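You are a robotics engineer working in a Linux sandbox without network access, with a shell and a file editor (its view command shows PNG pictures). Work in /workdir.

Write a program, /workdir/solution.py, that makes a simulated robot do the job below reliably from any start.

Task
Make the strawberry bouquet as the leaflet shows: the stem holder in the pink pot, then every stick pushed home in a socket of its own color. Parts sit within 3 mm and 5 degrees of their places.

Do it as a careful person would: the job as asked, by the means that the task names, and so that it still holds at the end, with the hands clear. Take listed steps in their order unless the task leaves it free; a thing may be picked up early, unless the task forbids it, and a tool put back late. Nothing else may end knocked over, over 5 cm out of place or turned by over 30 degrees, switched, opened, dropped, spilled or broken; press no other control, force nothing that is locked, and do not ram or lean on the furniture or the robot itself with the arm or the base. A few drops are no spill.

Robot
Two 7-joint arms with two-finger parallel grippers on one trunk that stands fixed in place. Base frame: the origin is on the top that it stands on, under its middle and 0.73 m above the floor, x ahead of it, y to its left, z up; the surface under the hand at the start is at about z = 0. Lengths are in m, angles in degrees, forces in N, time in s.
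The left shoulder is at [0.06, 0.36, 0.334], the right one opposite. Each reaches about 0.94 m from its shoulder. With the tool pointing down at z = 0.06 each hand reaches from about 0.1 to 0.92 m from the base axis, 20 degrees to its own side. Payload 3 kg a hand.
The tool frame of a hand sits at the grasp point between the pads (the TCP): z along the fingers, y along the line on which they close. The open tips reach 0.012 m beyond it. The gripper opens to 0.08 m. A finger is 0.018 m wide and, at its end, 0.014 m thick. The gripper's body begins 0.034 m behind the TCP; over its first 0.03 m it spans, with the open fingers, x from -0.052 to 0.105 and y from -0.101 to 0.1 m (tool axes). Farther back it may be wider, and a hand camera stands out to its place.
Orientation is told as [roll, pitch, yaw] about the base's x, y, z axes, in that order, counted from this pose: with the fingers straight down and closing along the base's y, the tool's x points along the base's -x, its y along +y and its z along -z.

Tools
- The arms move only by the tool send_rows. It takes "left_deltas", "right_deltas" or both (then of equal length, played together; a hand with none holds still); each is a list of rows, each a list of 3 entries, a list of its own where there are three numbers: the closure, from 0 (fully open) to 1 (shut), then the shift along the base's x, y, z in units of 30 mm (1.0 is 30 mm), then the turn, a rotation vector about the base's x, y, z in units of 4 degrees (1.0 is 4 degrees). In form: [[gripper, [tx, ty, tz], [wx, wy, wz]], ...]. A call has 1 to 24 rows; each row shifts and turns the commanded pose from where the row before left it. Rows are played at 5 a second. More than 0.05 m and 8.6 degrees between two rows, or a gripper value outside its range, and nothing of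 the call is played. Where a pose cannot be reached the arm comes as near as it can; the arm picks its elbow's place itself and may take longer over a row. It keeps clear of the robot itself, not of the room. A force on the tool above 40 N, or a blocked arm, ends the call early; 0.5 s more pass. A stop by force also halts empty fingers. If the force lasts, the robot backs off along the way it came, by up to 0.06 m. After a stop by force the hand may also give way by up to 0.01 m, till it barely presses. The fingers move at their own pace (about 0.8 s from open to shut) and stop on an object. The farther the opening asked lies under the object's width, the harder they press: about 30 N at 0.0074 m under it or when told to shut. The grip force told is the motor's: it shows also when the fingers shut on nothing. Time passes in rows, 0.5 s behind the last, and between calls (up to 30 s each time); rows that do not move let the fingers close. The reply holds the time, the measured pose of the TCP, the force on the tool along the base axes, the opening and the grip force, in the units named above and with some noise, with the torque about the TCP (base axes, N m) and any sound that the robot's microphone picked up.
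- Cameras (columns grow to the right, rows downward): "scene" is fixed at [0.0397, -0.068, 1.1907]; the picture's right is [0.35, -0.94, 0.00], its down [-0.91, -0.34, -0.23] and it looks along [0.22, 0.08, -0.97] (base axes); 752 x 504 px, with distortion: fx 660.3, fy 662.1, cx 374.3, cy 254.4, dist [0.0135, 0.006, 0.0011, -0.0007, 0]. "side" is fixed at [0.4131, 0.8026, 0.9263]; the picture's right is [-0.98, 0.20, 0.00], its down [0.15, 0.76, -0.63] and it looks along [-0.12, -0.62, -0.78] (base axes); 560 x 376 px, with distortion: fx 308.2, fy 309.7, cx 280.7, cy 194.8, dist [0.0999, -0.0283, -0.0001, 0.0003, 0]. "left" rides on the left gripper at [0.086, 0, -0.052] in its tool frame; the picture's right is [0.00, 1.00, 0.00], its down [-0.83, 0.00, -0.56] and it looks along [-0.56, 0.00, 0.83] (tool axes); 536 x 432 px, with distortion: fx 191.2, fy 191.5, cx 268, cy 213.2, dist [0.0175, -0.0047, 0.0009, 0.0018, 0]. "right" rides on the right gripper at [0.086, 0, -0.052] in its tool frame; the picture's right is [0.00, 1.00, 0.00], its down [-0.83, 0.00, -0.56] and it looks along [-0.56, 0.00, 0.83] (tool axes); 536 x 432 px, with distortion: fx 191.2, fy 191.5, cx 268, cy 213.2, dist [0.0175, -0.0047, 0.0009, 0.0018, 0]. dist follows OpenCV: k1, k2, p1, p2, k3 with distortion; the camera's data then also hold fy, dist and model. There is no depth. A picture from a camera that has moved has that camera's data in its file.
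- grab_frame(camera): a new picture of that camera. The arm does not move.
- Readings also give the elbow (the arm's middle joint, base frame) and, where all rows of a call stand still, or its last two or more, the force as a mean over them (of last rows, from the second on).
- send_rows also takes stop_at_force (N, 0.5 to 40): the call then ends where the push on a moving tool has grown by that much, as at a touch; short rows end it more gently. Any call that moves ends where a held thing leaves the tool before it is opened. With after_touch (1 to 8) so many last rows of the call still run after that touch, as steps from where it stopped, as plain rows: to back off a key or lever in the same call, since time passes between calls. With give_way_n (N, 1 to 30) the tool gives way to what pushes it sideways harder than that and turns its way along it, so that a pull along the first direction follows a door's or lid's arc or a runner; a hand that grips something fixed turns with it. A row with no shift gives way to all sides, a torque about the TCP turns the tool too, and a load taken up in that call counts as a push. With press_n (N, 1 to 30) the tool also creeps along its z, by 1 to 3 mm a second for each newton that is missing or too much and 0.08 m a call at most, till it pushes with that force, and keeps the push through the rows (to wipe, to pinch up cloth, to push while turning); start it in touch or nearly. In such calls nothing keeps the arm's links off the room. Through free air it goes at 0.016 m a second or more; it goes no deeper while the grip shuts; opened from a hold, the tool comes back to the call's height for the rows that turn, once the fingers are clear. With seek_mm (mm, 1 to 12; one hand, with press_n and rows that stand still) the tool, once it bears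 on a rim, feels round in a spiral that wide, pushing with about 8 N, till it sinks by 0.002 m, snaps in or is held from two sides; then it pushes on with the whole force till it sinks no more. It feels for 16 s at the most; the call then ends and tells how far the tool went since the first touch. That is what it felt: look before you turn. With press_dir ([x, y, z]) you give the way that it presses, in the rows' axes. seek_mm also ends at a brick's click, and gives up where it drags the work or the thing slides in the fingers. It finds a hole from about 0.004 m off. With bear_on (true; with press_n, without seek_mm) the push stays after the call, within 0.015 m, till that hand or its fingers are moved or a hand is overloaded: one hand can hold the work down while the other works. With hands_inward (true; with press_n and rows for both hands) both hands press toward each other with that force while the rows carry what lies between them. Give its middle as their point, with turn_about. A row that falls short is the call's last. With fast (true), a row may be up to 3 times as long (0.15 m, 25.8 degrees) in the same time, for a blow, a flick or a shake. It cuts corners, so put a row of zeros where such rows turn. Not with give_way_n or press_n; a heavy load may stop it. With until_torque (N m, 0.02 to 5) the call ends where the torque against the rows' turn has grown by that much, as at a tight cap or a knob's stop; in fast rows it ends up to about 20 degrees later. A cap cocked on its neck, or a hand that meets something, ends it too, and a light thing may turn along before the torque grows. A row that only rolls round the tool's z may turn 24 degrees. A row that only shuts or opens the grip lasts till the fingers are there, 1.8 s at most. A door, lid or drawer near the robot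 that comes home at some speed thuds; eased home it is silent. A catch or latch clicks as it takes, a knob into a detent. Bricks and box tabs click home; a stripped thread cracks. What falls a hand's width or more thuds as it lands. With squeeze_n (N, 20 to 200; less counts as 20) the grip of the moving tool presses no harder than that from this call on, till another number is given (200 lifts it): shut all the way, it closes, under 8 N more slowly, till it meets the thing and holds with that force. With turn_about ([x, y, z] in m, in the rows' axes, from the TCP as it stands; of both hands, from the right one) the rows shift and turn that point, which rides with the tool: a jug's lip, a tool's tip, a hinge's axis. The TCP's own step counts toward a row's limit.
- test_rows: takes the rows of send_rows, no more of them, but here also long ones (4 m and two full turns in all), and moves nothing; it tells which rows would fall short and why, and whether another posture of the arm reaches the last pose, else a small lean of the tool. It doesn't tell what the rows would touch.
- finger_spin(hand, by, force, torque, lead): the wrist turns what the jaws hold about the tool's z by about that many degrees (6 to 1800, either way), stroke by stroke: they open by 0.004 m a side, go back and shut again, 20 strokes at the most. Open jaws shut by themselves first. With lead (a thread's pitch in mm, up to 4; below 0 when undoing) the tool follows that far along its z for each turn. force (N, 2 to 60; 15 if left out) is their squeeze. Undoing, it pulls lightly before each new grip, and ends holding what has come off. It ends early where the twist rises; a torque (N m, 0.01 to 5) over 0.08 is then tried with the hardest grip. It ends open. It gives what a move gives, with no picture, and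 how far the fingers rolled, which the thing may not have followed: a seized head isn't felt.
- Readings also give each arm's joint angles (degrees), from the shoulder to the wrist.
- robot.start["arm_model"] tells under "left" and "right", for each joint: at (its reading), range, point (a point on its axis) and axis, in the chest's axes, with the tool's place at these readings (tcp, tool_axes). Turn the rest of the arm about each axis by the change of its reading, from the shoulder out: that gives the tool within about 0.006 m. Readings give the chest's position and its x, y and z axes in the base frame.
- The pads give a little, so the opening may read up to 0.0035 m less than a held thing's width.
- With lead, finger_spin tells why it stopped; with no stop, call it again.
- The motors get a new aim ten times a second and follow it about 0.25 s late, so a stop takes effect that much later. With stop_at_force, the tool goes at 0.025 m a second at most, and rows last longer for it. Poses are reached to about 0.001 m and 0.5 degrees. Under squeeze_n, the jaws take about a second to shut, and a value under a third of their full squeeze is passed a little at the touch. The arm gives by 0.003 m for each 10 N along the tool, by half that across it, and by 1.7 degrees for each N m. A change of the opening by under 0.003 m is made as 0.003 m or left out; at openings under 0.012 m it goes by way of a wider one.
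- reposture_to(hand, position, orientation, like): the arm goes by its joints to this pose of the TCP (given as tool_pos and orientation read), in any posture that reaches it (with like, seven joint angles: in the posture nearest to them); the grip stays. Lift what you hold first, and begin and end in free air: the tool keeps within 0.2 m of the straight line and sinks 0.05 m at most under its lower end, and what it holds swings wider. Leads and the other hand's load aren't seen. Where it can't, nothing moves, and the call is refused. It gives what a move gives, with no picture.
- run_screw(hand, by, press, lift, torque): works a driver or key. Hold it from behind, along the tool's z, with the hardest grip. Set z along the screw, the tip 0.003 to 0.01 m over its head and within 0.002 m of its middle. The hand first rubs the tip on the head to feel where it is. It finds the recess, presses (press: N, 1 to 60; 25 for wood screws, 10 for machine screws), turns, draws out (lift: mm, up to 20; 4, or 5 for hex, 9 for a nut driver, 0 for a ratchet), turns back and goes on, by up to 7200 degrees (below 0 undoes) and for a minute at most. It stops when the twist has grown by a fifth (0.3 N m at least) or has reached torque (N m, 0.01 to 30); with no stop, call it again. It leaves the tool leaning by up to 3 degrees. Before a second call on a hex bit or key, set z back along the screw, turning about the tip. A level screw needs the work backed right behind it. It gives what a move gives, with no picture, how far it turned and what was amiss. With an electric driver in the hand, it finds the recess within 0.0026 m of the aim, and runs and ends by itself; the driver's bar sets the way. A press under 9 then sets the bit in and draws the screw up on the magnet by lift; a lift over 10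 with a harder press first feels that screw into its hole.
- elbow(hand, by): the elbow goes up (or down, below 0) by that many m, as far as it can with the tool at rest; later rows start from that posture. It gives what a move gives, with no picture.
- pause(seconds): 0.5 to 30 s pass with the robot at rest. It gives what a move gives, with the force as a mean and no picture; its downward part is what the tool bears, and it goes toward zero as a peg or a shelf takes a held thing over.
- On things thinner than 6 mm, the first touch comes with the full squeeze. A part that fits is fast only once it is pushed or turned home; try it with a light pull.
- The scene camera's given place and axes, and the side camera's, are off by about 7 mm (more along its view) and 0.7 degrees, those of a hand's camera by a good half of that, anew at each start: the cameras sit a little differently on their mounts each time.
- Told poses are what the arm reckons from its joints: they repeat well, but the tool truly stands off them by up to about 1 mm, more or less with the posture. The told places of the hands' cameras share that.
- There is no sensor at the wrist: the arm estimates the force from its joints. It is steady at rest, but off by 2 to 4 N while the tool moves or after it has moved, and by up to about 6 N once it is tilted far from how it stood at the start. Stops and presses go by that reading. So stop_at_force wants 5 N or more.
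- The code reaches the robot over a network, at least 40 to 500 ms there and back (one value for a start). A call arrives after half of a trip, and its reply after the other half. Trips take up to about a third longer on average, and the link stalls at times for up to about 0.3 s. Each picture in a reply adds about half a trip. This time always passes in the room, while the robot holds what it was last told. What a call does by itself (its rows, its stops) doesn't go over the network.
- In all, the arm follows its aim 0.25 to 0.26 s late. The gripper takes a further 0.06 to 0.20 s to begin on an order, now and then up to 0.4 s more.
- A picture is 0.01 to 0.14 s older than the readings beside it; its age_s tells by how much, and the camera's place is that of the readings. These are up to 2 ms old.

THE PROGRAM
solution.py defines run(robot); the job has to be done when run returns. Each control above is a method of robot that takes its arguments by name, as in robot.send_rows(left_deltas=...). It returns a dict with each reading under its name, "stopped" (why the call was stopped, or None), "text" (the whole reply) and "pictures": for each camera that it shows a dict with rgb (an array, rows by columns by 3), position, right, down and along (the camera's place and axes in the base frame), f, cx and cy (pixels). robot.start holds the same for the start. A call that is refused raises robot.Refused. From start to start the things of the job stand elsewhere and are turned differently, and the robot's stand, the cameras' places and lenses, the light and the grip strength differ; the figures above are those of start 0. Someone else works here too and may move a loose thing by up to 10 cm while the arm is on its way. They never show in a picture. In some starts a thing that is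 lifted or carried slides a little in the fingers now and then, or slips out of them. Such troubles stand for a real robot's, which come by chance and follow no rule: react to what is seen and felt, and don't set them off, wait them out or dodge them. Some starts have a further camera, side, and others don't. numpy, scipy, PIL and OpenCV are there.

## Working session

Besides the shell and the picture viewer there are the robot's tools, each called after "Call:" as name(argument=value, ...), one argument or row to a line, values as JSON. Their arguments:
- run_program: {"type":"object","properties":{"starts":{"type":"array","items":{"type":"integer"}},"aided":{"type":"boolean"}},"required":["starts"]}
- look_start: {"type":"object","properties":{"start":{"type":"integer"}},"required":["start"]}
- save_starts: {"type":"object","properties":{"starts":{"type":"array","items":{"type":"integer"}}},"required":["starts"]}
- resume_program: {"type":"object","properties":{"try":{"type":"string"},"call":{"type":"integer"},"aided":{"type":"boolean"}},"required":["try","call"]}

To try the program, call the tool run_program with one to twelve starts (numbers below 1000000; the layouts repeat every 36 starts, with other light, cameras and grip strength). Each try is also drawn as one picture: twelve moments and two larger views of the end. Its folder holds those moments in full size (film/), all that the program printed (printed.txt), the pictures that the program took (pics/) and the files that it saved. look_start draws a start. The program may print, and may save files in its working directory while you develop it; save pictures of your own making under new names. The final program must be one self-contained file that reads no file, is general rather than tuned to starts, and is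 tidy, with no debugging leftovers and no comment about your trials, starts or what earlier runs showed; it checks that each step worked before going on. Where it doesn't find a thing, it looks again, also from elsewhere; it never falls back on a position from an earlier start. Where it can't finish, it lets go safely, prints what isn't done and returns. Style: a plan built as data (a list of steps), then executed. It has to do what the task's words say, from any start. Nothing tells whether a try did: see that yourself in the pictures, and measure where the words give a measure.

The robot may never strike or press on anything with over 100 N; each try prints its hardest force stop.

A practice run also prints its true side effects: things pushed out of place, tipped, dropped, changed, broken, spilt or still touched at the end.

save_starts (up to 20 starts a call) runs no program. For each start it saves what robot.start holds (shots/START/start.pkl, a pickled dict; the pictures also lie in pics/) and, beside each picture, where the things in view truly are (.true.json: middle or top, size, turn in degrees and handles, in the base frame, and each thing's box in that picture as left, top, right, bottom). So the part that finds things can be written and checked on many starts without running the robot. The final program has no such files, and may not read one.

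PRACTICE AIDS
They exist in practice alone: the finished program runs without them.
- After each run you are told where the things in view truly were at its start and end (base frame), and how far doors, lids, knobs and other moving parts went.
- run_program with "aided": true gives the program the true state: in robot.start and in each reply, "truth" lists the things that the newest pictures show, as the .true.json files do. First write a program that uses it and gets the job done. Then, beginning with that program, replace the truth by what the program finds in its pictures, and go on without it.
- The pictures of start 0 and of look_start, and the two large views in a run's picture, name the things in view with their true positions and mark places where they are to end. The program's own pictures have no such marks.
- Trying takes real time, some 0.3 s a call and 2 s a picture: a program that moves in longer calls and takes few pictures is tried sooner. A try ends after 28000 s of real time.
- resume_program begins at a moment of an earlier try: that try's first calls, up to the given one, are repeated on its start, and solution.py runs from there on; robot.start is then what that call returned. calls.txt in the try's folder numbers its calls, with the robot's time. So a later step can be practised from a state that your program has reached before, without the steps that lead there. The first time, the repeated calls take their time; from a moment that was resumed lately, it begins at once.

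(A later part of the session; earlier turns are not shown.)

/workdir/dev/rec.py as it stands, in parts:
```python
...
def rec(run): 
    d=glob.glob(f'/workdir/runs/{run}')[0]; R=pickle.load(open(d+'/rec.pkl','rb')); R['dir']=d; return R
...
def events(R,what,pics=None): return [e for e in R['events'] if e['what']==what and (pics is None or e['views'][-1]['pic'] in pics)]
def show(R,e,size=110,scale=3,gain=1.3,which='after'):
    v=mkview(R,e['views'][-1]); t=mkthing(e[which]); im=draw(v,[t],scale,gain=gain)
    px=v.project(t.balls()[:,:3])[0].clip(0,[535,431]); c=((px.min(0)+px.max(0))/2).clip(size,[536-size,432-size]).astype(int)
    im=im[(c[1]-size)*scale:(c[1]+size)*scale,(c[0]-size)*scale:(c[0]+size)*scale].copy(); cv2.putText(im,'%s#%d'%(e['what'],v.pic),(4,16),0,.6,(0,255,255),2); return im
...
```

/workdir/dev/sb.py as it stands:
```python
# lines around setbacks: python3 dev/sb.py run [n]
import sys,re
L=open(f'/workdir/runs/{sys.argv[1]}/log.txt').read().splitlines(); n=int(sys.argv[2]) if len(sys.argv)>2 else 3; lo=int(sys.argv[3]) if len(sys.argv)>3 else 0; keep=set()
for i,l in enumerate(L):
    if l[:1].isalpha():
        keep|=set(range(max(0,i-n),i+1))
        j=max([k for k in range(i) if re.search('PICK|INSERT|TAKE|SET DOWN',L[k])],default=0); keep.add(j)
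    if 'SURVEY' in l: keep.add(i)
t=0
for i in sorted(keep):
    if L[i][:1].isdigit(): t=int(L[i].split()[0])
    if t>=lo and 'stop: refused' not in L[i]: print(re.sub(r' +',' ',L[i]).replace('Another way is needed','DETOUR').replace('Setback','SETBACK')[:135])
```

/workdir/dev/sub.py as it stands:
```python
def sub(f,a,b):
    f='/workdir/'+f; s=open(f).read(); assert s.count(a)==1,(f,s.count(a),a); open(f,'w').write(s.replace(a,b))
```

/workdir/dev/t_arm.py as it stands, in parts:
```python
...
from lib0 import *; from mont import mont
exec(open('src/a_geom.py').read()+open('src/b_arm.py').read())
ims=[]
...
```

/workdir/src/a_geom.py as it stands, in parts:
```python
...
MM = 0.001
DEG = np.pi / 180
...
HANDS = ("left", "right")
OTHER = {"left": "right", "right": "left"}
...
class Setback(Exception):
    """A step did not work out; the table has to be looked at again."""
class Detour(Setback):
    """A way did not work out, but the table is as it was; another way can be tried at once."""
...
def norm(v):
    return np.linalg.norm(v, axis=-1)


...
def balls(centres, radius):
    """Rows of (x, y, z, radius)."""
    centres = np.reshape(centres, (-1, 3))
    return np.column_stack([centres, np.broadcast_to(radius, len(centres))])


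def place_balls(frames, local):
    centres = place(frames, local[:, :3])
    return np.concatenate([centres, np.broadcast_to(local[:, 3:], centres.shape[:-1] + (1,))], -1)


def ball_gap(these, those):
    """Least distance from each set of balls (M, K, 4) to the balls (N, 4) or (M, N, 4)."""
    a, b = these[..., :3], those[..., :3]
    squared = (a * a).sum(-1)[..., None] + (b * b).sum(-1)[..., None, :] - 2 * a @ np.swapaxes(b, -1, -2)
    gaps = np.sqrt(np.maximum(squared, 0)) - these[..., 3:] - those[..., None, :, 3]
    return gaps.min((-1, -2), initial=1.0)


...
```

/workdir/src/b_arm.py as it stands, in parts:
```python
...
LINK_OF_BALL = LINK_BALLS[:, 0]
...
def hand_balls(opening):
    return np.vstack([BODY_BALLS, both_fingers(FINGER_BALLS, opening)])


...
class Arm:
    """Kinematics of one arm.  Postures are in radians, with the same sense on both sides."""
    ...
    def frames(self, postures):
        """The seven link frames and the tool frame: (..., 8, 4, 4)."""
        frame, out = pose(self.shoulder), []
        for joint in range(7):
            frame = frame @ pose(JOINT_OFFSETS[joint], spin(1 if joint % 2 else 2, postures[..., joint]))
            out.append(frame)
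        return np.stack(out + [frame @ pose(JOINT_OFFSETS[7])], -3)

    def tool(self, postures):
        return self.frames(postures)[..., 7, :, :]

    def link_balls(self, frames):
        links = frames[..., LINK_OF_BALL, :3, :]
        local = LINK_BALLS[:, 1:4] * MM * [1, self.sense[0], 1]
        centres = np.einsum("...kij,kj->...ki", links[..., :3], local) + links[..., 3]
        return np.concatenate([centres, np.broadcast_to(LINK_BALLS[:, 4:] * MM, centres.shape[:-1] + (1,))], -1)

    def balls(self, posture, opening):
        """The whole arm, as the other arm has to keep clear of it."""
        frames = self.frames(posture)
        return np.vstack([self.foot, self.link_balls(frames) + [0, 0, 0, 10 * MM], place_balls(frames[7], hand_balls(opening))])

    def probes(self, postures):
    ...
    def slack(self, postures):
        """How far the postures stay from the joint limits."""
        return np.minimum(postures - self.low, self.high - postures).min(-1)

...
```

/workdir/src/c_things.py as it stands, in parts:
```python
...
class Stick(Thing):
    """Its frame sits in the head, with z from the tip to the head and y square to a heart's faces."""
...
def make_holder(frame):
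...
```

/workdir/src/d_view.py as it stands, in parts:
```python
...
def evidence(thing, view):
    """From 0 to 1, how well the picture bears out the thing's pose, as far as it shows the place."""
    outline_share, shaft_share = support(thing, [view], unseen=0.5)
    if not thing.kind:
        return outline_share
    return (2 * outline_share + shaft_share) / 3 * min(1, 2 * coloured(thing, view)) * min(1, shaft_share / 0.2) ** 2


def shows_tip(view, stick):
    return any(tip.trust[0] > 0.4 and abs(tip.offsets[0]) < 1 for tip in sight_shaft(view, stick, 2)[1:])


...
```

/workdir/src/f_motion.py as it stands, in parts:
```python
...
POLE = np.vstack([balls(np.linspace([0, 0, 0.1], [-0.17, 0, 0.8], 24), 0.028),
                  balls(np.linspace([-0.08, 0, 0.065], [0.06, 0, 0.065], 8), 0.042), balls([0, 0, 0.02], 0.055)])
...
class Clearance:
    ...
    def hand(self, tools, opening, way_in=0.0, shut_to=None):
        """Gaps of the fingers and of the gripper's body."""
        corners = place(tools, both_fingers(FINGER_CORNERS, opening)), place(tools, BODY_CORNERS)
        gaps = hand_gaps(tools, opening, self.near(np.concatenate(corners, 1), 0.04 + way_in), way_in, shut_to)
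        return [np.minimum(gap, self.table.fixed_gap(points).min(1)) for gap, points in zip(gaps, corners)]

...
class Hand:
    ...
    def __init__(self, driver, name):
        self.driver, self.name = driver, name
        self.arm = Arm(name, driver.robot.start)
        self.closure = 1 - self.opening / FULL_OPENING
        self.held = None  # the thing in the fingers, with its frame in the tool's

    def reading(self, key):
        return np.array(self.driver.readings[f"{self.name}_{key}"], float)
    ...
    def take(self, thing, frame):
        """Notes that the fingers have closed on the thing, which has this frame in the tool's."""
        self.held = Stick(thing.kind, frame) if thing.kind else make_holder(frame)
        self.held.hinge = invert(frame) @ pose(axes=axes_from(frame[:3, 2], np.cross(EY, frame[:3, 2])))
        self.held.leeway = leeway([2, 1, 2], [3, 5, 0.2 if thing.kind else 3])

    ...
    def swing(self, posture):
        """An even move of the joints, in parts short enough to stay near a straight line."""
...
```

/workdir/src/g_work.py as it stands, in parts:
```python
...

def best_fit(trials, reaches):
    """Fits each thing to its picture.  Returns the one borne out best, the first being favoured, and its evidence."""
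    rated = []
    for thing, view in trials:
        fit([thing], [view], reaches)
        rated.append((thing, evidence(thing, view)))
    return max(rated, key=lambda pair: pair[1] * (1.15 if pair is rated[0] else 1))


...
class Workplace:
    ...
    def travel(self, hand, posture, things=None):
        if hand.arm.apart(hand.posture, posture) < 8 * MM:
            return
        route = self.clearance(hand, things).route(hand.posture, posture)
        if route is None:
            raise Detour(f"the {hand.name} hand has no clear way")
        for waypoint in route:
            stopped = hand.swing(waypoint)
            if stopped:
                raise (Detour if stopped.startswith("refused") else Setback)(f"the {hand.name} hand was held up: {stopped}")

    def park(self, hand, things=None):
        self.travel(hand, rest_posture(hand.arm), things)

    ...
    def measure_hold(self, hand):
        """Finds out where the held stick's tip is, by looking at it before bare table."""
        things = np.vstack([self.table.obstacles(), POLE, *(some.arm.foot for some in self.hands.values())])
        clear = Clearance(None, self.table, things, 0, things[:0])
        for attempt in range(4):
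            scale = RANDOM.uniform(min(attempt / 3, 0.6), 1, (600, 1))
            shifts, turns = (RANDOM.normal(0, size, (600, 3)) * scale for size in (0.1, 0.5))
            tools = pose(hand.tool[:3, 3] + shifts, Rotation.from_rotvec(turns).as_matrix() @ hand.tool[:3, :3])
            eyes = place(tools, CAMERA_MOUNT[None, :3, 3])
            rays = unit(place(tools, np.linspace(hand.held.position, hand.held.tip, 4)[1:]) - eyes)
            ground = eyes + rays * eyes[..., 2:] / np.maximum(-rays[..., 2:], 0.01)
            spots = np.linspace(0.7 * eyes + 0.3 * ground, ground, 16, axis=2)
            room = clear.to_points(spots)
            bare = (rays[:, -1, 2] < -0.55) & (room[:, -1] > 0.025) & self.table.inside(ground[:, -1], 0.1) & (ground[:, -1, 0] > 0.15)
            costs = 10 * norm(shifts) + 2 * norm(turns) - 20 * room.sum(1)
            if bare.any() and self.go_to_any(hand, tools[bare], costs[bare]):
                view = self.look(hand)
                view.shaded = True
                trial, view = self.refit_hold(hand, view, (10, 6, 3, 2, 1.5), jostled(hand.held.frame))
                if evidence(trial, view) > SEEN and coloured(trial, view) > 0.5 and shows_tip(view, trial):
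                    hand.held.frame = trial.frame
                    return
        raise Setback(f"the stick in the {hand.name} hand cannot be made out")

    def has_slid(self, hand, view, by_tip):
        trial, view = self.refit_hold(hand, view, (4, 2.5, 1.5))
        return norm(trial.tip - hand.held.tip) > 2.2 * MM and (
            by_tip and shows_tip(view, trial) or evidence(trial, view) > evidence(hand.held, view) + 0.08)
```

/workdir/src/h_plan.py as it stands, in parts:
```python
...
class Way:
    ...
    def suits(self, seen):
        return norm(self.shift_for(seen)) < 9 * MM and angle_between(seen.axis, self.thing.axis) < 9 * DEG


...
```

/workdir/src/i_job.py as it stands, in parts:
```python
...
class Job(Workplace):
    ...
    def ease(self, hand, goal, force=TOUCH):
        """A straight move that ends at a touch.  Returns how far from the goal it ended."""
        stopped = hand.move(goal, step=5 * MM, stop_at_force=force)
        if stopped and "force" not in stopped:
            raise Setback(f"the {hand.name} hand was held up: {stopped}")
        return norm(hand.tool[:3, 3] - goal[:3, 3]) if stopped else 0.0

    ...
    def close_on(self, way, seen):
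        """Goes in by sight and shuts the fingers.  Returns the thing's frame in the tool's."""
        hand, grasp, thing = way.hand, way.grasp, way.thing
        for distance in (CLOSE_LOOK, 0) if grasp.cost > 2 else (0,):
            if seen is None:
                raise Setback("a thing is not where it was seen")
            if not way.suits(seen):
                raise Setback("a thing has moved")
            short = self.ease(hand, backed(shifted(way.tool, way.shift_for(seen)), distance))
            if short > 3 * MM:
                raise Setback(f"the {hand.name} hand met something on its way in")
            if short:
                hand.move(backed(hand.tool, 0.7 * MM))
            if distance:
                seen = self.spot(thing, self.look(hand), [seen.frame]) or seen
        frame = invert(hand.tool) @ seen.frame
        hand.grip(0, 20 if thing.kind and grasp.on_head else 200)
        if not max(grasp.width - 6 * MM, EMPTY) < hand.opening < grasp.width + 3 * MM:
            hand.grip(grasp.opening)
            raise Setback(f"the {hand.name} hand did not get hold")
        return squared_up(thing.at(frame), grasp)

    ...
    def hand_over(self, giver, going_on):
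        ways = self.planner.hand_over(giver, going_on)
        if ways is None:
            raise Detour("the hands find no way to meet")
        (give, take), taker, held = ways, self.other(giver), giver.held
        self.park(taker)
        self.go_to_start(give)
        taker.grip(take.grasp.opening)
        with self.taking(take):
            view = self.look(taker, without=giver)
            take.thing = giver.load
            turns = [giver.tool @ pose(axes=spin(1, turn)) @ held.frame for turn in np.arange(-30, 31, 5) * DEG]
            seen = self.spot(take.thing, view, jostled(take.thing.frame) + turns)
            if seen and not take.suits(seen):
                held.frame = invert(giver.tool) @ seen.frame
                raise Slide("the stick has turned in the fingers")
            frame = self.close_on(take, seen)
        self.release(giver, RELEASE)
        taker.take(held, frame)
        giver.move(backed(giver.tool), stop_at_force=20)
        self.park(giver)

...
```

```bash
cd /workdir && cat dev/calls.py; python3 dev/calls.py 017_start38 419 426 | cut -c1-230; python3 dev/calls.py 017_start41 44 50 | cut -c1-260;  python3 dev/calls.py 017_start41 670 676 | cut -c1-200
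```

```text
exec(open('/workdir/dev/rec.py').read())
R=rec(sys.argv[1]); a,b=map(int,sys.argv[2:4])
for i,(c,kw,r) in list(enumerate(R['calls']))[a:b]:
    if c=='grab_frame': print(i,'pic'); continue
    h=kw.get('hand') or ('left' if 'left_deltas' in kw else 'right')
    T=Rotation.from_euler('xyz',r[h+'_orientation'],degrees=True).as_matrix()@TOOL_DOWN
    print(i,c[:4],h[0],len(kw.get(h+'_deltas',[])),'%.0f'%r['time_s'],np.array(r[h+'_tool_pos']),'Ftool',(np.array(r[h+'_force'])@T).round(1),'op %.1f'%(r[h+'_opening']*1e3),'q',np.round(r[h+'_joint angles']).astype(int),(r['stopped'] or '')[21:120])
419 send l 1 625 [ 0.216 -0.293  0.105] Ftool [ 0.3 -2.   0.3] op 21.7 q [ 62  41  15  93  -4  52 -31] 
420 pic
421 send l 10 626 [ 0.216 -0.292  0.101] Ftool [-1.  -1.1  0.6] op 21.7 q [ 62  42  15  93  -4  52 -31] 
422 pic
423 send l 14 627 [ 0.216 -0.292  0.101] Ftool [-1.  -1.1  0.6] op 21.7 q [ 62  42  15  93  -4  52 -31] 
424 send l 1 628 [ 0.216 -0.292  0.101] Ftool [-1.  -1.1  0.6] op 0.0 q [ 62  42  15  93  -4  52 -31] 
425 send l 1 629 [ 0.216 -0.292  0.101] Ftool [-1.  -1.1  0.6] op 22.0 q [ 62  42  15  93  -4  52 -31] 
44 send l 1 67 [0.446 0.069 0.05 ] Ftool [ 0.2  0.5 -0.8] op 13.5 q [ 29  22   6 139  -8  18 -38] 
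45 send l 22 69 [0.445 0.069 0.089] Ftool [-0.6  0.4 -0.6] op 0.0 q [ 28  16   8 141  -6  23 -40] t hand): the held thing left the tool; the commanded pose is now the measured one
46 send l 3 70 [0.447 0.068 0.116] Ftool [ 0.4  0.3 -0.7] op 0.0 q [ 27  12  10 140  -4  28 -42] 
47 repo l 0 72 [0.607 0.236 0.32 ] Ftool [-0.2 -1.1 -0.6] op 0.0 q [ 33   4 -19 116  -2  62 -26] 
48 repo l 0 74 [0.573 0.465 0.525] Ftool [ 0.3  1.1 -0.3] op 0.0 q [ 49  -5 -59  92   0  95 -10] 
49 repo l 0 76 [0.464 0.41  0.203] Ftool [ 0.5  0.1 -1.6] op 0.0 q [ 42   8 -45 130  -5  77 -17] 
670 pic
671 send l 9 972 [ 0.227 -0.313  0.076] Ftool [-0.4  0.5 -1.1] op 57.6 q [62 48 16 88 -9 50 56] 
672 pic
673 send l 12 973 [ 0.227 -0.313  0.076] Ftool [-0.4  0.5 -1.1] op 57.6 q [62 48 16 88 -9 50 56] 
674 send l 1 976 [ 0.227 -0.313  0.076] Ftool [-0.5  0.5 -1. ] op 0.0 q [62 48 16 88 -9 50 56] 
675 send l 1 978 [ 0.227 -0.313  0.076] Ftool [-0.5  0.5 -1. ] op 57.9 q [62 48 16 88 -9 50 56] 
```

```bash
cd /workdir && cat > /tmp/s.py <<'EOF'
exec(open('/workdir/dev/rec.py').read())
R=rec('017_start38'); print(R['calls'][421][2]['text'][:700]); print([k for k in R['calls'][421][2] if 'left' not in k and 'right' not in k])
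import collections
for d in sorted(glob.glob('/workdir/runs/01[1-9]*')):
    if not os.path.exists(d+'/rec.pkl'): continue
    R=rec(d.split('/')[-1]); A={h:Arm(h,R['start']) for h in HANDS}; prev=None
    for i,(c,kw,r) in enumerate(R['calls']):
        if c=='grab_frame': continue
        if c=='send_rows' and prev and not r['stopped']:
            h='left' if 'left_deltas' in kw else 'right'; want=np.sum([x[1] for x in kw[h+'_deltas']],0)*.03
            miss=norm(np.array(prev[h+'_tool_pos'])+want-r[h+'_tool_pos'])
            if miss>.004:
                q={x:np.array(r[x+'_joint angles'])*DEG*A[x].sense for x in HANDS}; o=OTHER[h]
                own=A[h].balls(q[h],r[h+'_opening'])[3:]; oth=A[o].balls(q[o],r[o+'_opening']); G=norm(own[:,None,:3]-oth[:,:3])-own[:,3:]-oth[:,3]; a,b=np.unravel_index(G.argmin(),G.shape)
                print(d[-11:],i,h,'miss %.0f'%(miss*1e3),np.array(r[h+'_tool_pos']),'gap %.0f own %d other %d'%(G.min()*1e3,a,b),'pole %.0f'%(ball_gap(own[None],POLE)[0]*1e3),'slack %.0f'%(A[h].slack(q[h])/DEG))
        prev=r
EOF
python3 /tmp/s.py
```

```text
time_s: 626.2
left_tool_pos: [0.2157, -0.292, 0.1011]
left_orientation: [-8.8, 1.0, -107.7]
left_force: [-1.4, -0.6, -0.4]
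left_moment: [0.07, 0.1, 0.19]
left_opening: 0.0217
left_grip_force: 0.2
left_joint angles: [62.5, 41.7, 14.9, 93.1, -3.9, 52.0, -30.8]
left_elbow: [0.166, 0.1109, 0.5171]
left hand out of reach, approached as far as the arm can: row 2 (row 2: the arm would meet the robot's body; short by 0.005 m and 0.0 degrees)
right_tool_pos: [0.5803, -0.3447, 0.5338]
right_orientation: [3.4, 3.8, -1.6]
right_force: [-0.9, -0.4, -0.6]
right_moment: [0.21, -0.11, 0.1]
right_opening: 0.041
right_grip_force: 0.0
right_joint angles: [45.6, -4.7, -42.9, 92.1, 0.5, 94.9, 4.6]
right_elbow: [
['stopped', 'text', 'time_s', 'chest position', 'chest axes', 'truth']
/013_start6 165 left miss 28 [ 0.274 -0.354  0.205] gap -5 own 48 other 6 pole 148 slack 52
/016_start3 587 right miss 7 [0.412 0.066 0.151] gap 247 own 21 other 31 pole 214 slack 18
017_start38 421 left miss 43 [ 0.216 -0.292  0.101] gap 15 own 21 other 7 pole 134 slack 57
017_start38 423 left miss 68 [ 0.216 -0.292  0.101] gap 15 own 21 other 7 pole 134 slack 57
017_start41 671 left miss 31 [ 0.227 -0.313  0.076] gap 17 own 21 other 7 pole 132 slack 51
017_start41 673 left miss 56 [ 0.227 -0.313  0.076] gap 17 own 21 other 7 pole 132 slack 51
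```

```bash
cd /workdir && python3 - <<'EOF'
exec(open('dev/sub.py').read())
sub('src/b_arm.py','''        frames = self.frames(posture)
        return np.vstack([self.foot, self.link_balls(frames) + [0, 0, 0, 10 * MM], place_balls(frames[7], hand_balls(opening))])''','''        frames = self.frames(posture)
        links = self.link_balls(frames) + np.outer(np.where(LINK_OF_BALL < 2, 21, 10), [0, 0, 0, MM])
        return np.vstack([self.foot, links, place_balls(frames[7], hand_balls(opening))])''')
sub('src/f_motion.py','''            if stopped:
                return stopped
        return None

    def grip''','''            if stopped:
                return stopped
        return "refused: out of reach" if norm(self.tool[:3, 3] - goal[:3, 3]) > 9 * MM else None

    def grip''')
sub('src/g_work.py','''            stopped = hand.swing(waypoint)
            if stopped:
                raise (Detour if stopped.startswith("refused") else Setback)(f"the {hand.name} hand was held up: {stopped}")
''','''            stopped = hand.swing(waypoint)
            if stopped:
                raise held_up(hand, stopped)
''')
sub('src/g_work.py','''def best_fit(''','''def held_up(hand, reason):
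    """A move that the robot refused has touched nothing."""
    return (Detour if reason.startswith("refused") else Setback)(f"the {hand.name} hand was held up ({reason})")


def best_fit(''')
sub('src/i_job.py','''            raise Setback(f"the {hand.name} hand was held up: {stopped}")''','''            raise held_up(hand, stopped)''')
sub('src/i_job.py','''            if seen and not take.suits(seen):
''','''            if seen is None:
                raise Detour("the stick cannot be made out between the hands")
            if not take.suits(seen):
''')
sub('src/f_motion.py','''        self.held = None  # the thing in the fingers, with its frame in the tool's
''','''        self.held = None  # the thing in the fingers, with its frame in the tool's
        self.confirmed = 0  # how many measurements in a row have found it where it was
''')
sub('src/f_motion.py','''        self.held = Stick(thing.kind, frame) if thing.kind else make_holder(frame)
''','''        self.held, self.confirmed = Stick(thing.kind, frame) if thing.kind else make_holder(frame), -1
''')
sub('src/g_work.py','''                    hand.held.frame = trial.frame
                    return''','''                    hand.confirmed = hand.confirmed + 1 if norm(trial.tip - hand.held.tip) < 2.5 * MM else 0
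                    hand.held.frame = trial.frame
                    return''')
sub('src/g_work.py','''        return norm(trial.tip - hand.held.tip) > 2.2 * MM and (
            by_tip and shows_tip(view, trial) or evidence(trial, view) > evidence(hand.held, view) + 0.08)
''','''        gain = evidence(trial, view) - evidence(hand.held, view)
        return (hand.confirmed < 2 and norm(trial.tip - hand.held.tip) > 2.2 * MM
                and gain > (0.02 if by_tip and shows_tip(view, trial) else 0.1))
''')
EOF
sed -n '/def top_map/,$p' dev/env.py | head -12; cat > /tmp/s.py <<'EOF'
exec(open('/workdir/dev/rec.py').read())
R=rec('017_start41'); ims=[]
for p in (198,230,33,55):
    e=events(R,'find',[p])[-1]; ims.append(show(R,e,size=150,scale=2))
cv2.imwrite('v/a.png',np.vstack([np.hstack(ims[:2]),np.hstack(ims[2:])]))
EOF
python3 /tmp/s.py
```

```text
def top_map(T,extra=(),s=520,label=''):
    im=np.full((int(.68*s),int(1.25*s),3),(150,180,150),'u1')
    def px(p): return int((.68-p[1])*s),int((.72-p[0])*s)
    col={'gold':(0,200,230),'white':(255,255,255),'red':(0,0,200),'pink':(200,150,255)}
    B=[(b,(60,100,150)) for t in T.racks+T.next_door[:1] for b in t.balls()]+[(b,(120,120,120)) for t in(T.leaflet,T.next_door[1]) for b in t.balls()]+[(b,(170,130,220)) for b in T.pot.balls()]+[(b,(30,120,30)) for b in T.holder.balls()]+[(b,col[t.kind.colour]) for t in T.sticks for b in t.balls()]+[(b,(90,40,40)) for b in extra]
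    for b,c in sorted(B,key=lambda x:x[0][2]+x[0][3]): cv2.circle(im,px(b),max(1,int(b[3]*s)),c,-1)
    cv2.putText(im,label,(4,20),0,.7,(0,0,0),2)
    return im
from lib0 import load
class FH:
    def __init__(s,name,st): s.name=name; s.arm=Arm(name,st); s.posture=rest_posture(s.arm); s.held=None; s.opening=.08
def fake_hands(k):
```

View /workdir/v/a.png

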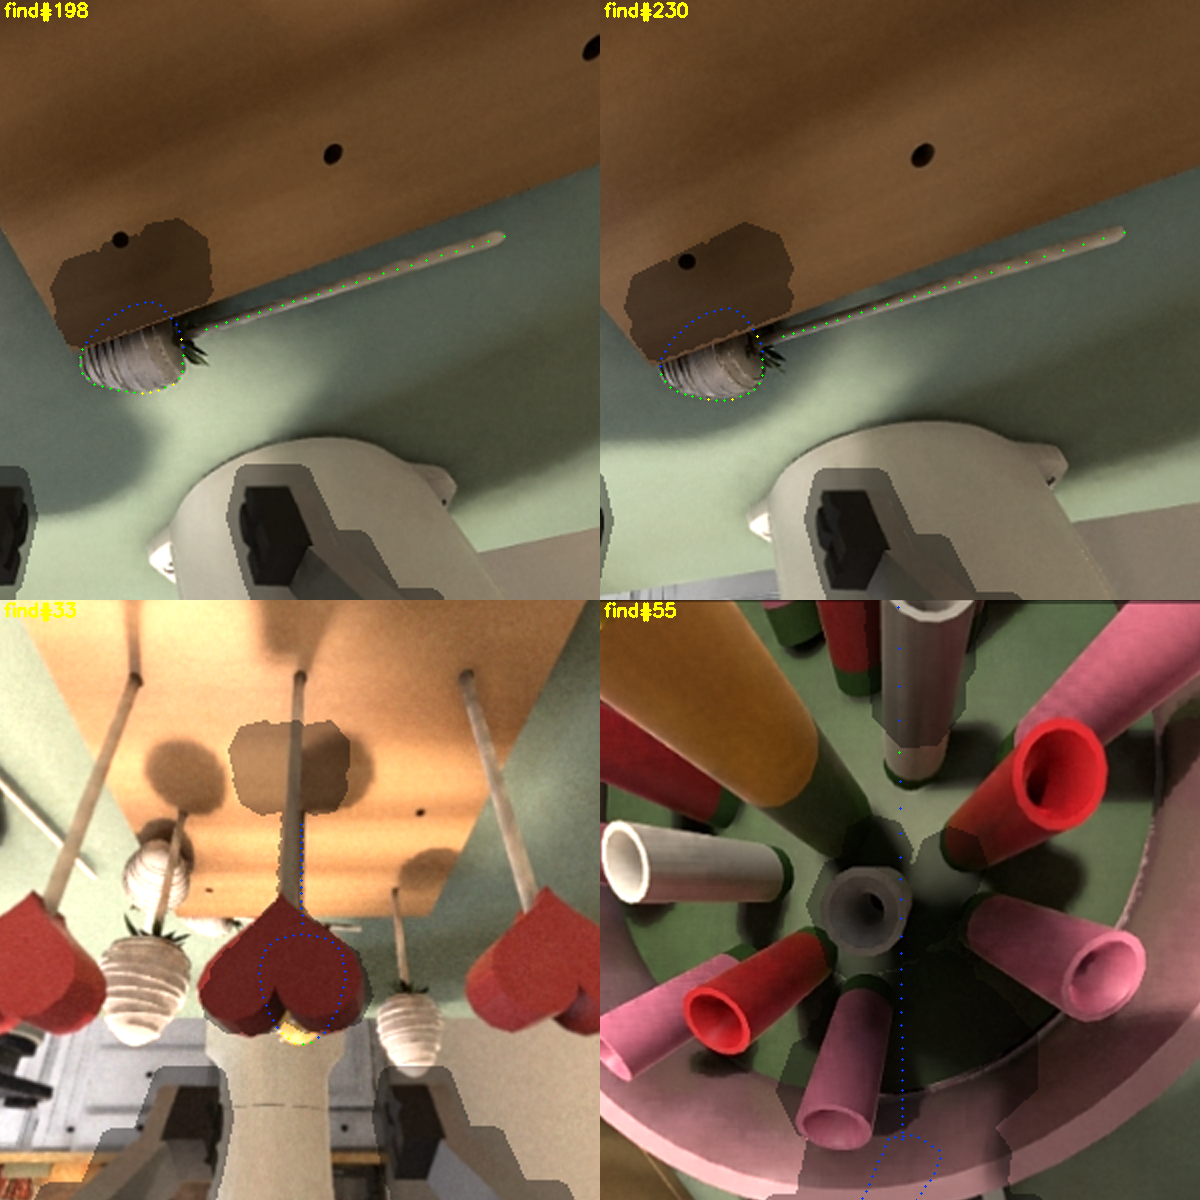

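```bash
cd /workdir && grep -hE -A4 "PICK.*set \[0,-?[0-9]+,-?[0-9]+,-?([3-6][0-9])," runs/01*/log.txt | grep -E "PICK|shut|Setb" | cut -c1-110 | head -12; python3 dev/sb.py 017_start40 4 | grep -v "INSERT" | head -75
```

```text
872   PICK left white [.224,-.322,.016] set [0,97,139,-65,6,0,8] cost 9.4 exit 1 call 607
Setback: the left hand did not get hold.
955   PICK left white [.225,-.319,.016] set [0,-102,-38,-62,5,1,8] cost 9.6 exit 1 call 666
Setback: the left hand did not get hold.
1033   PICK left white [.224,-.32,.016] set [0,104,145,-61,7,-1,7] cost 14.1 exit 1 call 720
Setback: the left hand did not get hold.
41 SURVEY pics 1-14 sticks 17 loose 8 planted 0 seated False
68 see#16 pot ev 0.86 [] d [-1.8,-0.4,-0.2] 0deg err [-1.4,-0.4,-0.2]
68 SET DOWN [.331,-.039,.097] call 46
72 touch short 6.6
77 see#17 holder ev 0.55 [] d [1.7,0.3,6.2] 0deg err [0.4,-0.1,5.5]
SETBACK: the holder is not seen to sit in the pot.
123 SURVEY pics 18-31 sticks 17 loose 8 planted 0 seated True
254 shut 32.8 of 35.0
264 hold#45 was 0.45 ev 0.65 [.55,.84,.86] at [-0.9,0.6,2.7] tip [-37.1,0.8,110.7] err [-1.2,-0.3,-0.4] tilt 1 dtip [2.5,0.6,0.6] TIP
267 hold#46 was 0.48 ev 0.60 [.56,.68,.85] dtip [-1.8,-1.5,-0.4] 
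DETOUR: the stick has slid in the fingers.
446 SURVEY pics 60-73 sticks 17 loose 6 planted 4 seated True
446 PICK right white [.368,-.137,.018] set [0,-81,43,1,6,0,7] cost 7.9 exit 1 call 275
461 see#74 white ev 0.66 [.56,.86,.83] d [0.5,0.9,-0.2] 0deg err [0.9,0.2,1.1] tilt 0
466 shut 33.2 of 35.0
484 see#75 white ev 0.29 [.09,.71,.5] d [1.0,5.3,-6.2] 12deg err [10.1,-7.4,-1.6] tilt -2
DETOUR: the stick has turned in the fingers.
501 see#76 white ev 0.42 [.38,.5,.5] d [0.7,5.5,-4.7] 6deg err [1.5,6.0,5.9] tilt 3
DETOUR: the stick has turned in the fingers.
519 see#77 white ev 0.43 [.39,.51,.5] d [-4.2,1.8,6.4] 6deg err [3.9,0.8,6.7] tilt -0
DETOUR: the stick has turned in the fingers.
534 see#78 white ev 0.37 [.13,.84,.5] d [3.4,-1.7,-3.1] 5deg err [-4.0,-2.3,-0.8] tilt 3
534 TAKE left white [.41,-.113,.381] set [55,110,105,0,2,0,9] cost 4.8 exit None call 316
SETBACK: the right hand has lost its load.
601 SURVEY pics 79-92 sticks 17 loose 6 planted 4 seated True
601 PICK left white [.501,.721,.1] set [0,40,195,0,4,0,8] cost 1.0 exit 2 call 366
615 see#93 white NOT SEEN ev 0.06 [.05,.17,.6] d [0.0,0.0,0.0] 0deg true ?
SETBACK: a thing is not where it was seen.
668 SURVEY pics 94-107 sticks 16 loose 5 planted 4 seated True
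SETBACK: the next thing is not in sight.
720 SURVEY pics 108-121 sticks 17 loose 6 planted 4 seated True
720 PICK left white [.501,.72,.101] set [0,-20,330,0,4,0,8] cost 0.6 exit 1 call 454
731 see#122 white NOT SEEN ev 0.17 [.13,.5,.33] d [0.0,0.0,0.0] 0deg true ?
SETBACK: a thing is not where it was seen.
778 SURVEY pics 123-136 sticks 17 loose 6 planted 4 seated True
778 PICK left white [.499,.72,.104] set [0,-20,60,0,4,0,8] cost 0.8 exit 1 call 496
790 see#137 white ev 0.27 [.16,.5,.78] d [1.6,-0.4,0.1] 0deg true ?
SETBACK: the left hand did not get hold.
844 SURVEY pics 138-151 sticks 17 loose 6 planted 4 seated True
844 PICK left white [.505,.721,.099] set [40,90,120,0,2,0,9] cost 3.7 exit 1 call 541
856 see#152 white NOT SEEN ev 0.01 [.06,.07,.5] d [0.0,0.0,0.0] 0deg true ?
SETBACK: a thing is not where it was seen.
902 SURVEY pics 153-166 sticks 17 loose 6 planted 4 seated True
902 PICK left white [.497,.718,.102] set [0,20,255,0,4,0,8] cost 0.9 exit 2 call 585
915 see#167 white NOT SEEN ev 0.08 [.08,.17,.56] d [0.0,0.0,0.0] 0deg true ?
SETBACK: a thing is not where it was seen.
968 SURVEY pics 168-181 sticks 17 loose 6 planted 4 seated True
SETBACK: the next thing is out of reach.
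1018 SURVEY pics 182-195 sticks 17 loose 6 planted 4 seated True
1018 PICK left white [.502,.717,.108] set [0,-20,120,0,4,0,8] cost 0.9 exit 2 call 669
1030 see#196 white ev 0.29 [.19,.5,.81] d [3.4,-1.1,-0.5] 0deg true ?
SETBACK: the left hand did not get hold.
1092 SURVEY pics 197-210 sticks 17 loose 6 planted 4 seated True
SETBACK: the next thing is out of reach.
1145 SURVEY pics 211-224 sticks 17 loose 6 planted 4 seated True
1145 PICK left white [.498,.718,.107] set [0,-30,285,0,4,0,8] cost 1.0 exit 2 call 758
1154 see#225 white ev 0.26 [.15,.5,.5] d [0.0,0.0,0.0] 0deg true ?
SETBACK: the left hand did not get hold.
Not done: 1 of the sockets for a white strawberry are empty.
Not done: 4 of the sockets for a chocolate heart are empty.
Not done: 8 of the sockets for a pink strawberry are empty.
```

```bash
cd /workdir && python3 dev/calls.py 017_start40 314 326 | cut -c1-250; cat > /tmp/s.py <<'EOF'
exec(open('/workdir/dev/rec.py').read())
R=rec('017_start40'); ims=[]
for p in (75,76,77,78):
    e=events(R,'find',[p])[-1]; ims.append(np.vstack([show(R,e,size=100,scale=2,which='before'),show(R,e,size=100,scale=2)]))
cv2.imwrite('v/a.png',np.hstack(ims))
for c,kw,r in R['calls'][275:330]:
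    if c=='grab_frame': print([(np.array(x['centre']).round(3).tolist(),x['tilt']) for x in r['truth'] if x['name'].startswith('white') and x['centre'][2]>.2])
EOF
python3 /tmp/s.py
```

```text
314 repo l 0 534 [ 0.347 -0.062  0.447] Ftool [ 1.9  0.9 -1.1] op 22.0 q [ 68 -28  -9 146  57  12  42] 
315 pic
316 send l 15 538 [ 0.363 -0.115  0.403] Ftool [ 1.6  2.3 -1.7] op 22.0 q [ 80 -14 -16 137  77   8  23] 
317 send l 1 540 [ 0.363 -0.115  0.403] Ftool [ 2.   0.6 -1.5] op 3.2 q [ 80 -14 -16 137  76   8  24] ht hand): the held thing left the tool; the commanded pose is now the measured one
318 send l 8 544 [ 0.347 -0.063  0.447] Ftool [3.3 0.9 0.8] op 3.2 q [ 68 -27  -9 146  58  12  40] 
319 repo l 0 546 [0.549 0.088 0.495] Ftool [ 2.1 -0.9  1.2] op 3.2 q [ 56 -16 -32 119  30  54  15] 
320 repo l 0 548 [0.573 0.464 0.526] Ftool [ 1.5 -1.3  2.7] op 3.2 q [ 49  -5 -59  92   0  95 -10] 
321 repo r 0 551 [ 0.5   -0.214  0.455] Ftool [ 0.9 -1.1  1.8] op 0.0 q [ 28 -12 -21 116  30  90 -87] 
322 repo r 0 554 [ 0.58  -0.345  0.534] Ftool [-0.7  0.2  1. ] op 0.0 q [ 40  -4 -38  92   1  95   4] 
323 repo l 0 556 [0.452 0.518 0.203] Ftool [ 0.1 -2.1  2.7] op 3.2 q [ -2   8 -15 127 -10  77 -17] 
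324 pic
325 repo l 0 558 [0.32  0.478 0.204] Ftool [ 0.1 -0.9  2.3] op 3.2 q [-16 -13  -4 152  -7  74  -7] 
[]
[([0.508, -0.048, 0.364], 95)]
[([0.41, 0.107, 0.343], 140)]
[([0.456, 0.069, 0.408], 130)]
[([0.379, -0.114, 0.398], 113)]
[]
[]
[]
```

View /workdir/v/a.png

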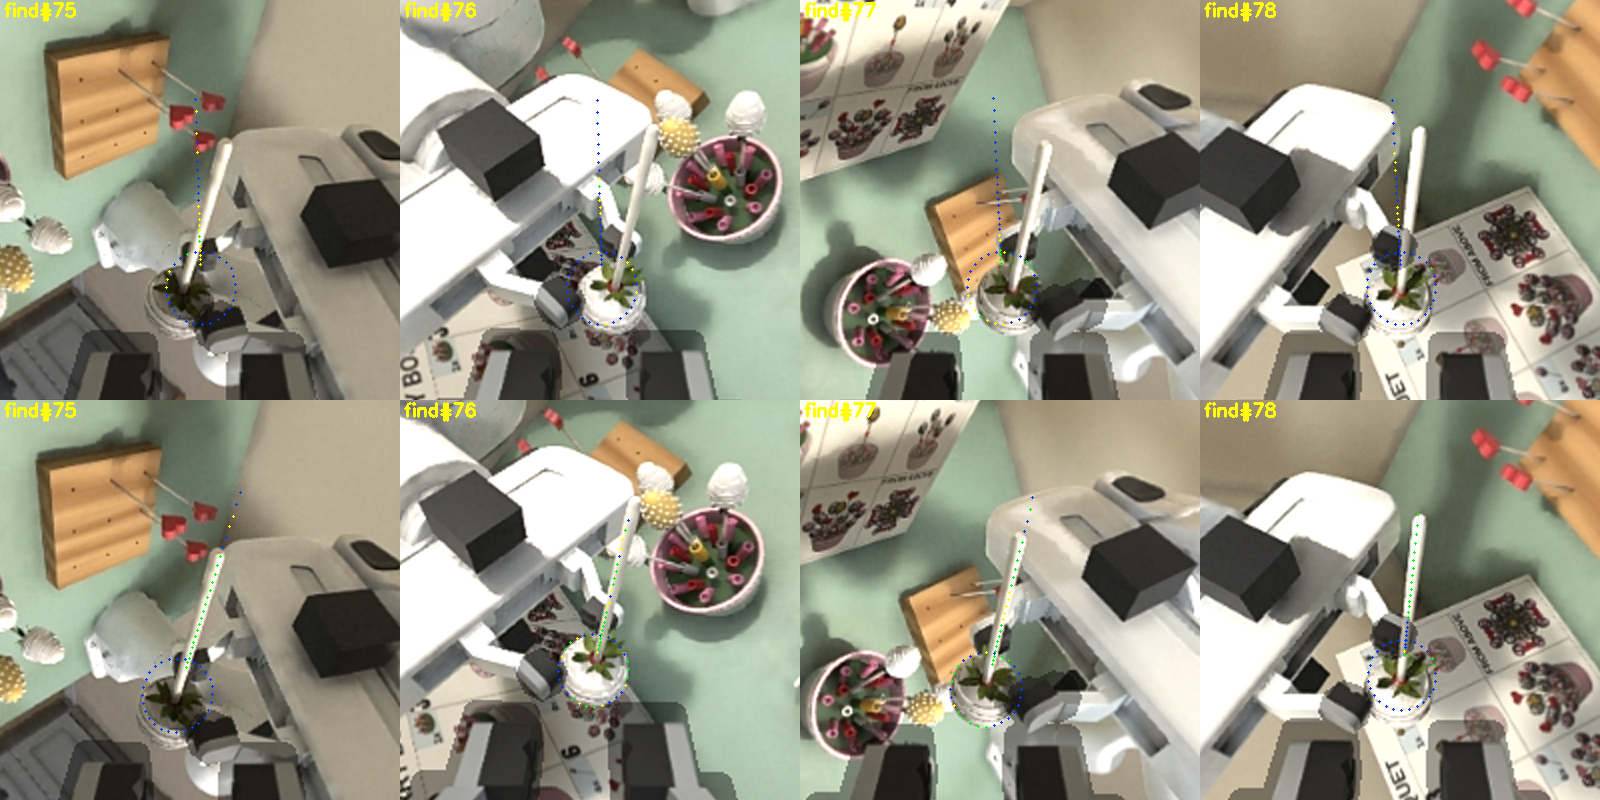

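```bash
cd /workdir && python3 dev/sb.py 017_start37 2 | grep -v "INSERT" | head -60; python3 dev/calls.py 017_start37 39 45 | cut -c1-130; grep -h "roll" runs/017*/log.txt | cut -c1-80; grep -B3 -A3 "force stop\|40 N" runs/017_start40/calls.txt | head -8 | cut -c1-200
```

```text
54 SURVEY pics 1-14 sticks 17 loose 7 planted 0 seated False
54 PICK left holder [.452,.094,.0] set [0,0,0,0,0,0,0] cost 0.1 exit 2 call 38
66 see#15 holder ev 0.69 [] d [-0.3,1.2,0.9] 0deg err [-0.2,0.7,0.4]
SETBACK: the left hand did not get hold.
130 SURVEY pics 16-29 sticks 17 loose 7 planted 0 seated False
301 PICK left white [.184,-.175,.016] set [34,86,139,-3,5,0,8] cost 5.0 exit 1 call 161
320 shut 3.0 of 4.0
336 see#50 white ev 0.31 [.22,.5,.6] d [0.6,12.4,5.4] 20deg err [-1.5,-1.3,1.0] tilt -13
DETOUR: the stick has turned in the fingers.
347 see#51 white ev 0.52 [.54,.5,.76] d [0.0,-10.7,-6.1] 20deg err [-0.6,0.4,1.8] tilt 1
DETOUR: the stick has turned in the fingers.
440 hold#62 was 0.50 ev 0.67 [.56,.88,.82] dtip [-5.9,0.2,1.9] 
DETOUR: the stick has slid in the fingers.
551 hold#79 was 0.59 ev 0.68 [.71,.62,.75] dtip [1.9,-1.4,-0.2] 
DETOUR: the stick has slid in the fingers.
DETOUR: the right hand was held up: refused: it found no way there; nothing moved.
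SETBACK: the stick in the right hand cannot be made out.
779 SURVEY pics 98-111 sticks 16 loose 3 planted 10 seated True
793 hold#113 was 0.27 ev 0.70 [.68,.75,.69] dtip [3.2,0.4,2.1] 
DETOUR: the stick has slid in the fingers.
DETOUR: the right hand was held up: refused: it found no way there; nothing moved.
867 hold#121 was 0.16 ev 0.25 [.21,.37,.46] dtip [2.1,0.1,1.1] 
DETOUR: the stick has slid in the fingers.
890 PICK right pink [.273,.272,.092] set [0,-30,315,0,4,0,8] cost 0.8 exit 1 call 472
920 hold#129 was 0.47 ev 0.61 [.66,.5,.73] at [0.1,0.4,3.1] tip [-43.2,1.5,77.0] err [1.0,-0.4,0.8] tilt -1 dtip [0.0,1.3,0.4] 
922 hold#130 was 0.45 ev 0.63 [.69,.5,.7] at [0.1,0.7,3.3] tip [-42.7,2.4,77.5] err [0.3,0.1,0.7] tilt -0 dtip [0.5,2.2,0.9] 
SETBACK: the stick in the right hand cannot be made out.
989 SURVEY pics 131-144 sticks 16 loose 3 planted 12 seated True
1010 hold#146 was 0.34 ev 0.50 [.46,.58,.67] dtip [2.5,-0.2,1.0] 
DETOUR: the stick has slid in the fingers.
1026 stands#150 True ev 0.57 [.6,.5,.82] lean 2.6 err [-0.7,-1.0,-2.4] tilt -1
1026 PICK right pink [.269,.33,.092] set [0,-20,0,0,4,0,8] cost 1.2 exit 1 call 554
DETOUR: the right hand has no clear way.
1026 PICK right pink [.269,.33,.092] set [0,-20,270,0,4,0,8] cost 1.3 exit 1 call 554
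DETOUR: the right hand was held up: refused: it found no way there; nothing moved.
1026 PICK right pink [.269,.33,.092] set [0,30,165,0,4,0,8] cost 1.6 exit 1 call 554
DETOUR: the right hand was held up: refused: it found no way there; nothing moved.
1026 PICK right pink [.264,.104,.018] set [81,127,-146,15,5,3,7] cost 10.3 exit 2 call 554
1045 stop: stopped (right hand): the held thing left the tool; the commanded pose is now the measured one
SETBACK: the right hand was held up: stopped (right hand): the held thing left the tool; the commanded pose is now the measured one.
1107 SURVEY pics 151-164 sticks 17 loose 3 planted 13 seated True
1229 PICK left pink [.483,.27,.017] set [40,90,240,0,2,0,9] cost 3.6 exit 1 call 657
1243 shut 2.6 of 4.0
1257 see#178 pink ev 0.39 [.7,.5,.31] d [-0.3,-3.0,4.3] 15deg err [1.3,-7.1,0.4] tilt -14
DETOUR: the stick has turned in the fingers.
1268 TAKE right pink [.405,-.117,.4] set [0,-10,225,0,4,0,8] cost 0.6 exit None call 676
1288 hold#182 was 0.05 ev 0.34 [.5,.82,.28] at [-2.2,0.3,7.1] tip [6.0,-6.2,92.2] err [-0.3,-0.5,-0.4] tilt 1 dtip [18.3,-3.8,4.9] TIP
1289 hold#183 was 0.05 ev 0.23 [.43,.77,.21] at [0.6,0.6,6.0] tip [6.4,-6.3,91.2] err [-0.3,-0.5,2.4] tilt -1 dtip [18.7,-3.9,3.9] TIP
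SETBACK: the stick in the right hand cannot be made out.
1355 SURVEY pics 184-197 sticks 16 loose 1 planted 15 seated True
1509 SURVEY pics 208-221 sticks 17 loose 0 planted 17 seated True
39 repo l 0 65 [0.604 0.248 0.317] Ftool [ 1.1 -0.5 -1.8] op 32.2 q [ 39   3 -27 117  -1  62  11] 
40 repo l 0 67 [0.452 0.095 0.117] Ftool [-0.9 -1.1 -1. ] op 32.2 q [ 28  11   5 143  -3  27  32] 
41 pic
42 send l 14 71 [0.452 0.096 0.048] Ftool [ 0.8 -0.5 -2.5] op 32.2 q [ 29  22   4 141  -4  18  32] 
43 send l 1 72 [0.452 0.096 0.049] Ftool [ 0.8 -0.5 -2.4] op 0.0 q [ 29  22   4 141  -4  18  32] 
44 send l 1 73 [0.452 0.096 0.048] Ftool [ 0.8 -0.4 -2.5] op 31.8 q [ 29  22   4 141  -4  18  32] 
494     stands#71 True ev 0.75 [.82,.61,.93] lean 2.4 roll 1.5 true ?
528     stands#76 True ev 0.83 [.9,.69,.93] lean 2.2 roll 1.1 true ?
569     stands#83 True ev 0.77 [.89,.55,.85] lean 2.6 roll 0.4 err [0.8,-0.4,-2.
640     stands#90 True ev 0.67 [.75,.5,.89] lean 1.6 roll -3.9 true ?
792     stands#148 True ev 0.76 [.89,.51,.93] lean 2.3 roll 1.0 true ?
830     stands#153 True ev 0.85 [.85,.83,.9] lean 2.4 roll -0.6 true ?
868     stands#159 True ev 0.47 [.45,.5,.84] lean 2.0 roll -3.5 err [0.0,1.5,-1.
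934     stands#166 True ev 0.66 [.74,.5,.9] lean 2.1 roll 1.3 true ?
```

```bash
cd /workdir && cat dev/refused.py | head -20; python3 dev/refused.py 017_start37 | cut -c1-200; python3 dev/t_final.py 017_start37 | cut -c1-250;  sed -n '6,8p' runs/017_start37/log.txt | cut -c1-120; python3 dev/calls.py 017_start37 556 566 | cut -c1-200
```

```text
exec(open('/workdir/dev/rec.py').read())
for run in sys.argv[1:]:
  R=rec(run); A={h:Arm(h,R['start']) for h in HANDS}
  def gaps(h,r,q1):
    a,o=A[h],A[OTHER[h]]; q0=np.array(r[h+'_joint angles'])*DEG*a.sense; Q=np.linspace(q0,q1,21); fr=a.frames(Q); L=a.link_balls(fr); ob=o.balls(np.array(r[OTHER[h]+'_joint angles'])*DEG*o.sense,.05)
    hand=place_balls(fr[:,7],hand_balls(r[h+'_opening'])); mv=L[:,LINK_OF_BALL>=2]; trunk=np.concatenate([L[:,LINK_OF_BALL<=1],np.broadcast_to(a.foot,(len(L),3,4))],1)
    g=np.array([ball_gap(np.concatenate([mv,hand],1),ob),ball_gap(mv,POLE),ball_gap(hand,POLE),ball_gap(np.concatenate([L[:,-9:],hand],1),trunk),ball_gap(hand,L[:,9:17]),hand[...,2].min(1)])*1e3
    lim=np.minimum(q1-a.low,a.high-q1).min()/DEG
    return q0,g,lim
  for e in events(R,'stop'):
    if 'refused' in e['text']:
        h=e['args']['hand']; r=readings(R,e['calls']); q1=np.array(e['args']['like'])*DEG*A[h].sense; q0,g,lim=gaps(h,r,q1)
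        print(run,h,'%.0f'%r['time_s'],'to',np.round(e['args']['position'],2),'q0',np.round(q0/DEG).astype(int),'q1',np.round(q1/DEG).astype(int),'lim %.0f'%lim,'\n    min',g.min(1).round(),'start',g[:,0].round(),'end',g[:,-1].round())
  last=R['start']; M=[]
  for c,kw,r in R['calls']:
    if c=='reposture_to': q0,g,lim=gaps(kw['hand'],last,np.array(r[kw['hand']+'_joint angles'])*DEG*A[kw['hand']].sense); M.append([*g.min(1),lim])
    if c!='grab_frame': last=r
  print('accepted least:',np.sort(M,0)[:4].T.round().tolist())
017_start37 right 716 to [ 0.39 -0.04  0.74] q0 [ 42 -39 -14 103 -32  70   6] q1 [ 33 -40  14 124 -60  40  15] lim 50 
    min [282. 236. 318. 229. 226. 678.] start [516. 337. 512. 298. 226. 763.] end [282. 236. 318. 229. 235. 678.]
017_start37 right 846 to [ 0.16 -0.05  0.45] q0 [   9  -68   52  165 -158   -5 -186] q1 [  18  -93   52  155 -146  -20 -182] lim 6 
    min [227.  58.  49.   9. 180. 280.] start [326. 137. 170.   9. 201. 280.] end [227.  58.  49.  76. 180. 361.]
017_start37 right 846 to [ 0.34 -0.05  0.42] q0 [   9  -68   52  165 -158   -5 -186] q1 [  18  -52   36  161  -83   22 -105] lim 13 
    min [247. 118. 161.   9. 201. 269.] start [326. 137. 170.   9. 201. 280.] end [267. 128. 194.  45. 218. 372.]
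017_start37 right 1026 to [ 0.14 -0.08  0.13] q0 [  16  -61   92  166 -130   -1   36] q1 [  18  -57   92  167 -126   -1   29] lim 7 
    min [274.  37.  20.   5. 205. 126.] start [274.  37.  28.  16. 205. 139.] end [282.  42.  20.   5. 205. 126.]
017_start37 right 1026 to [ 0.12 -0.1   0.16] q0 [  16  -61   92  166 -130   -1   36] q1 [  26  -55   77  167 -134  -14   24] lim 7 
    min [274.  37.  23.   9. 188. 139.] start [274.  37.  28.  16. 205. 139.] end [283.  51.  23.   9. 188. 151.]
accepted least: [[17.0, 19.0, 23.0, 23.0], [7.0, 7.0, 29.0, 29.0], [24.0, 24.0, 24.0, 25.0], [9.0, 9.0, 14.0, 16.0], [98.0, 105.0, 105.0, 111.0], [79.0, 82.0, 86.0, 88.0], [4.0, 6.0, 7.0, 7.0]]
017_start37 depth [-0.6  0.4  0.1 -0.1 -0.1  1.5  1.5  1.9  1.3  2.4  2.5  2.1  2.2  1.9  2.1  1.8  2.1]
   lean [3.2 3.1 3.9 3.  2.2 3.2 3.6 2.6 2.5 3.6 3.4 2.6 3.9 3.5 3.  2.9 3.4]
   roll [([0.31, -0.09], np.float64(2.2)), ([0.32, 0.03], np.float64(3.9)), ([0.19, 0.03], np.float64(-1.4)), ([0.19, -0.09], np.float64(2.8))] holder yaw -45.3
   at stands [([0.19, -0.09], np.float64(1.6)), ([0.32, -0.09], np.float64(1.0)), ([0.32, 0.03], np.float64(0.0)), ([0.19, 0.02], np.float64(-4.0))]
   true [('stem ', [0.255, -0.033, 0.078], -45.0, 0), ('choco', [0.297, 0.008, 0.129], 138.0, 25)]
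130   PICK left holder [.42,.04,.0] set [0,0,0,0,0,0,0] cost 0.1 exit 1 call 83
142     see#30 holder  ev 0.66 [] d [-0.2,0.0,1.2] 0deg err [0.4,-0.5,0.7]
147     shut 13.7 of 16.0
556 repo r 0 1047 [ 0.128 -0.098  0.188] Ftool [ 0.3 -0.1  0.3] op 17.4 q [  22  -42   61  162 -146  -22   28] 
557 repo r 0 1049 [0.243 0.101 0.417] Ftool [ 0.2  0.3 -1.6] op 17.4 q [  30  -32   33  145 -109    8   21] 
558 repo r 0 1050 [ 0.494 -0.018  0.582] Ftool [ 0.6  2.7 -1.1] op 17.4 q [ 35 -24   8 127 -72  36  16] 
559 repo r 0 1052 [ 0.607 -0.243  0.554] Ftool [2.2 1.  0.7] op 17.4 q [ 41 -14 -18 110 -36  65  10] 
560 repo r 0 1054 [ 0.581 -0.344  0.534] Ftool [-2.8  0.3  1.5] op 17.4 q [ 48  -5 -45  92   0  95   5] 
561 repo l 0 1057 [0.464 0.516 0.203] Ftool [ 1.  -0.4 -1.2] op 21.5 q [-19  11   0 123  -6  80  -7] 
562 pic
563 repo l 0 1060 [0.308 0.499 0.204] Ftool [-0.1  1.8 -3.3] op 21.5 q [-14 -13 -11 152 -10  74  -7] 
564 pic
565 repo l 0 1062 [0.319 0.29  0.204] Ftool [ 1.4 -0.3 -2. ] op 21.5 q [ 17 -15  -3 154   1  75   3] 
```

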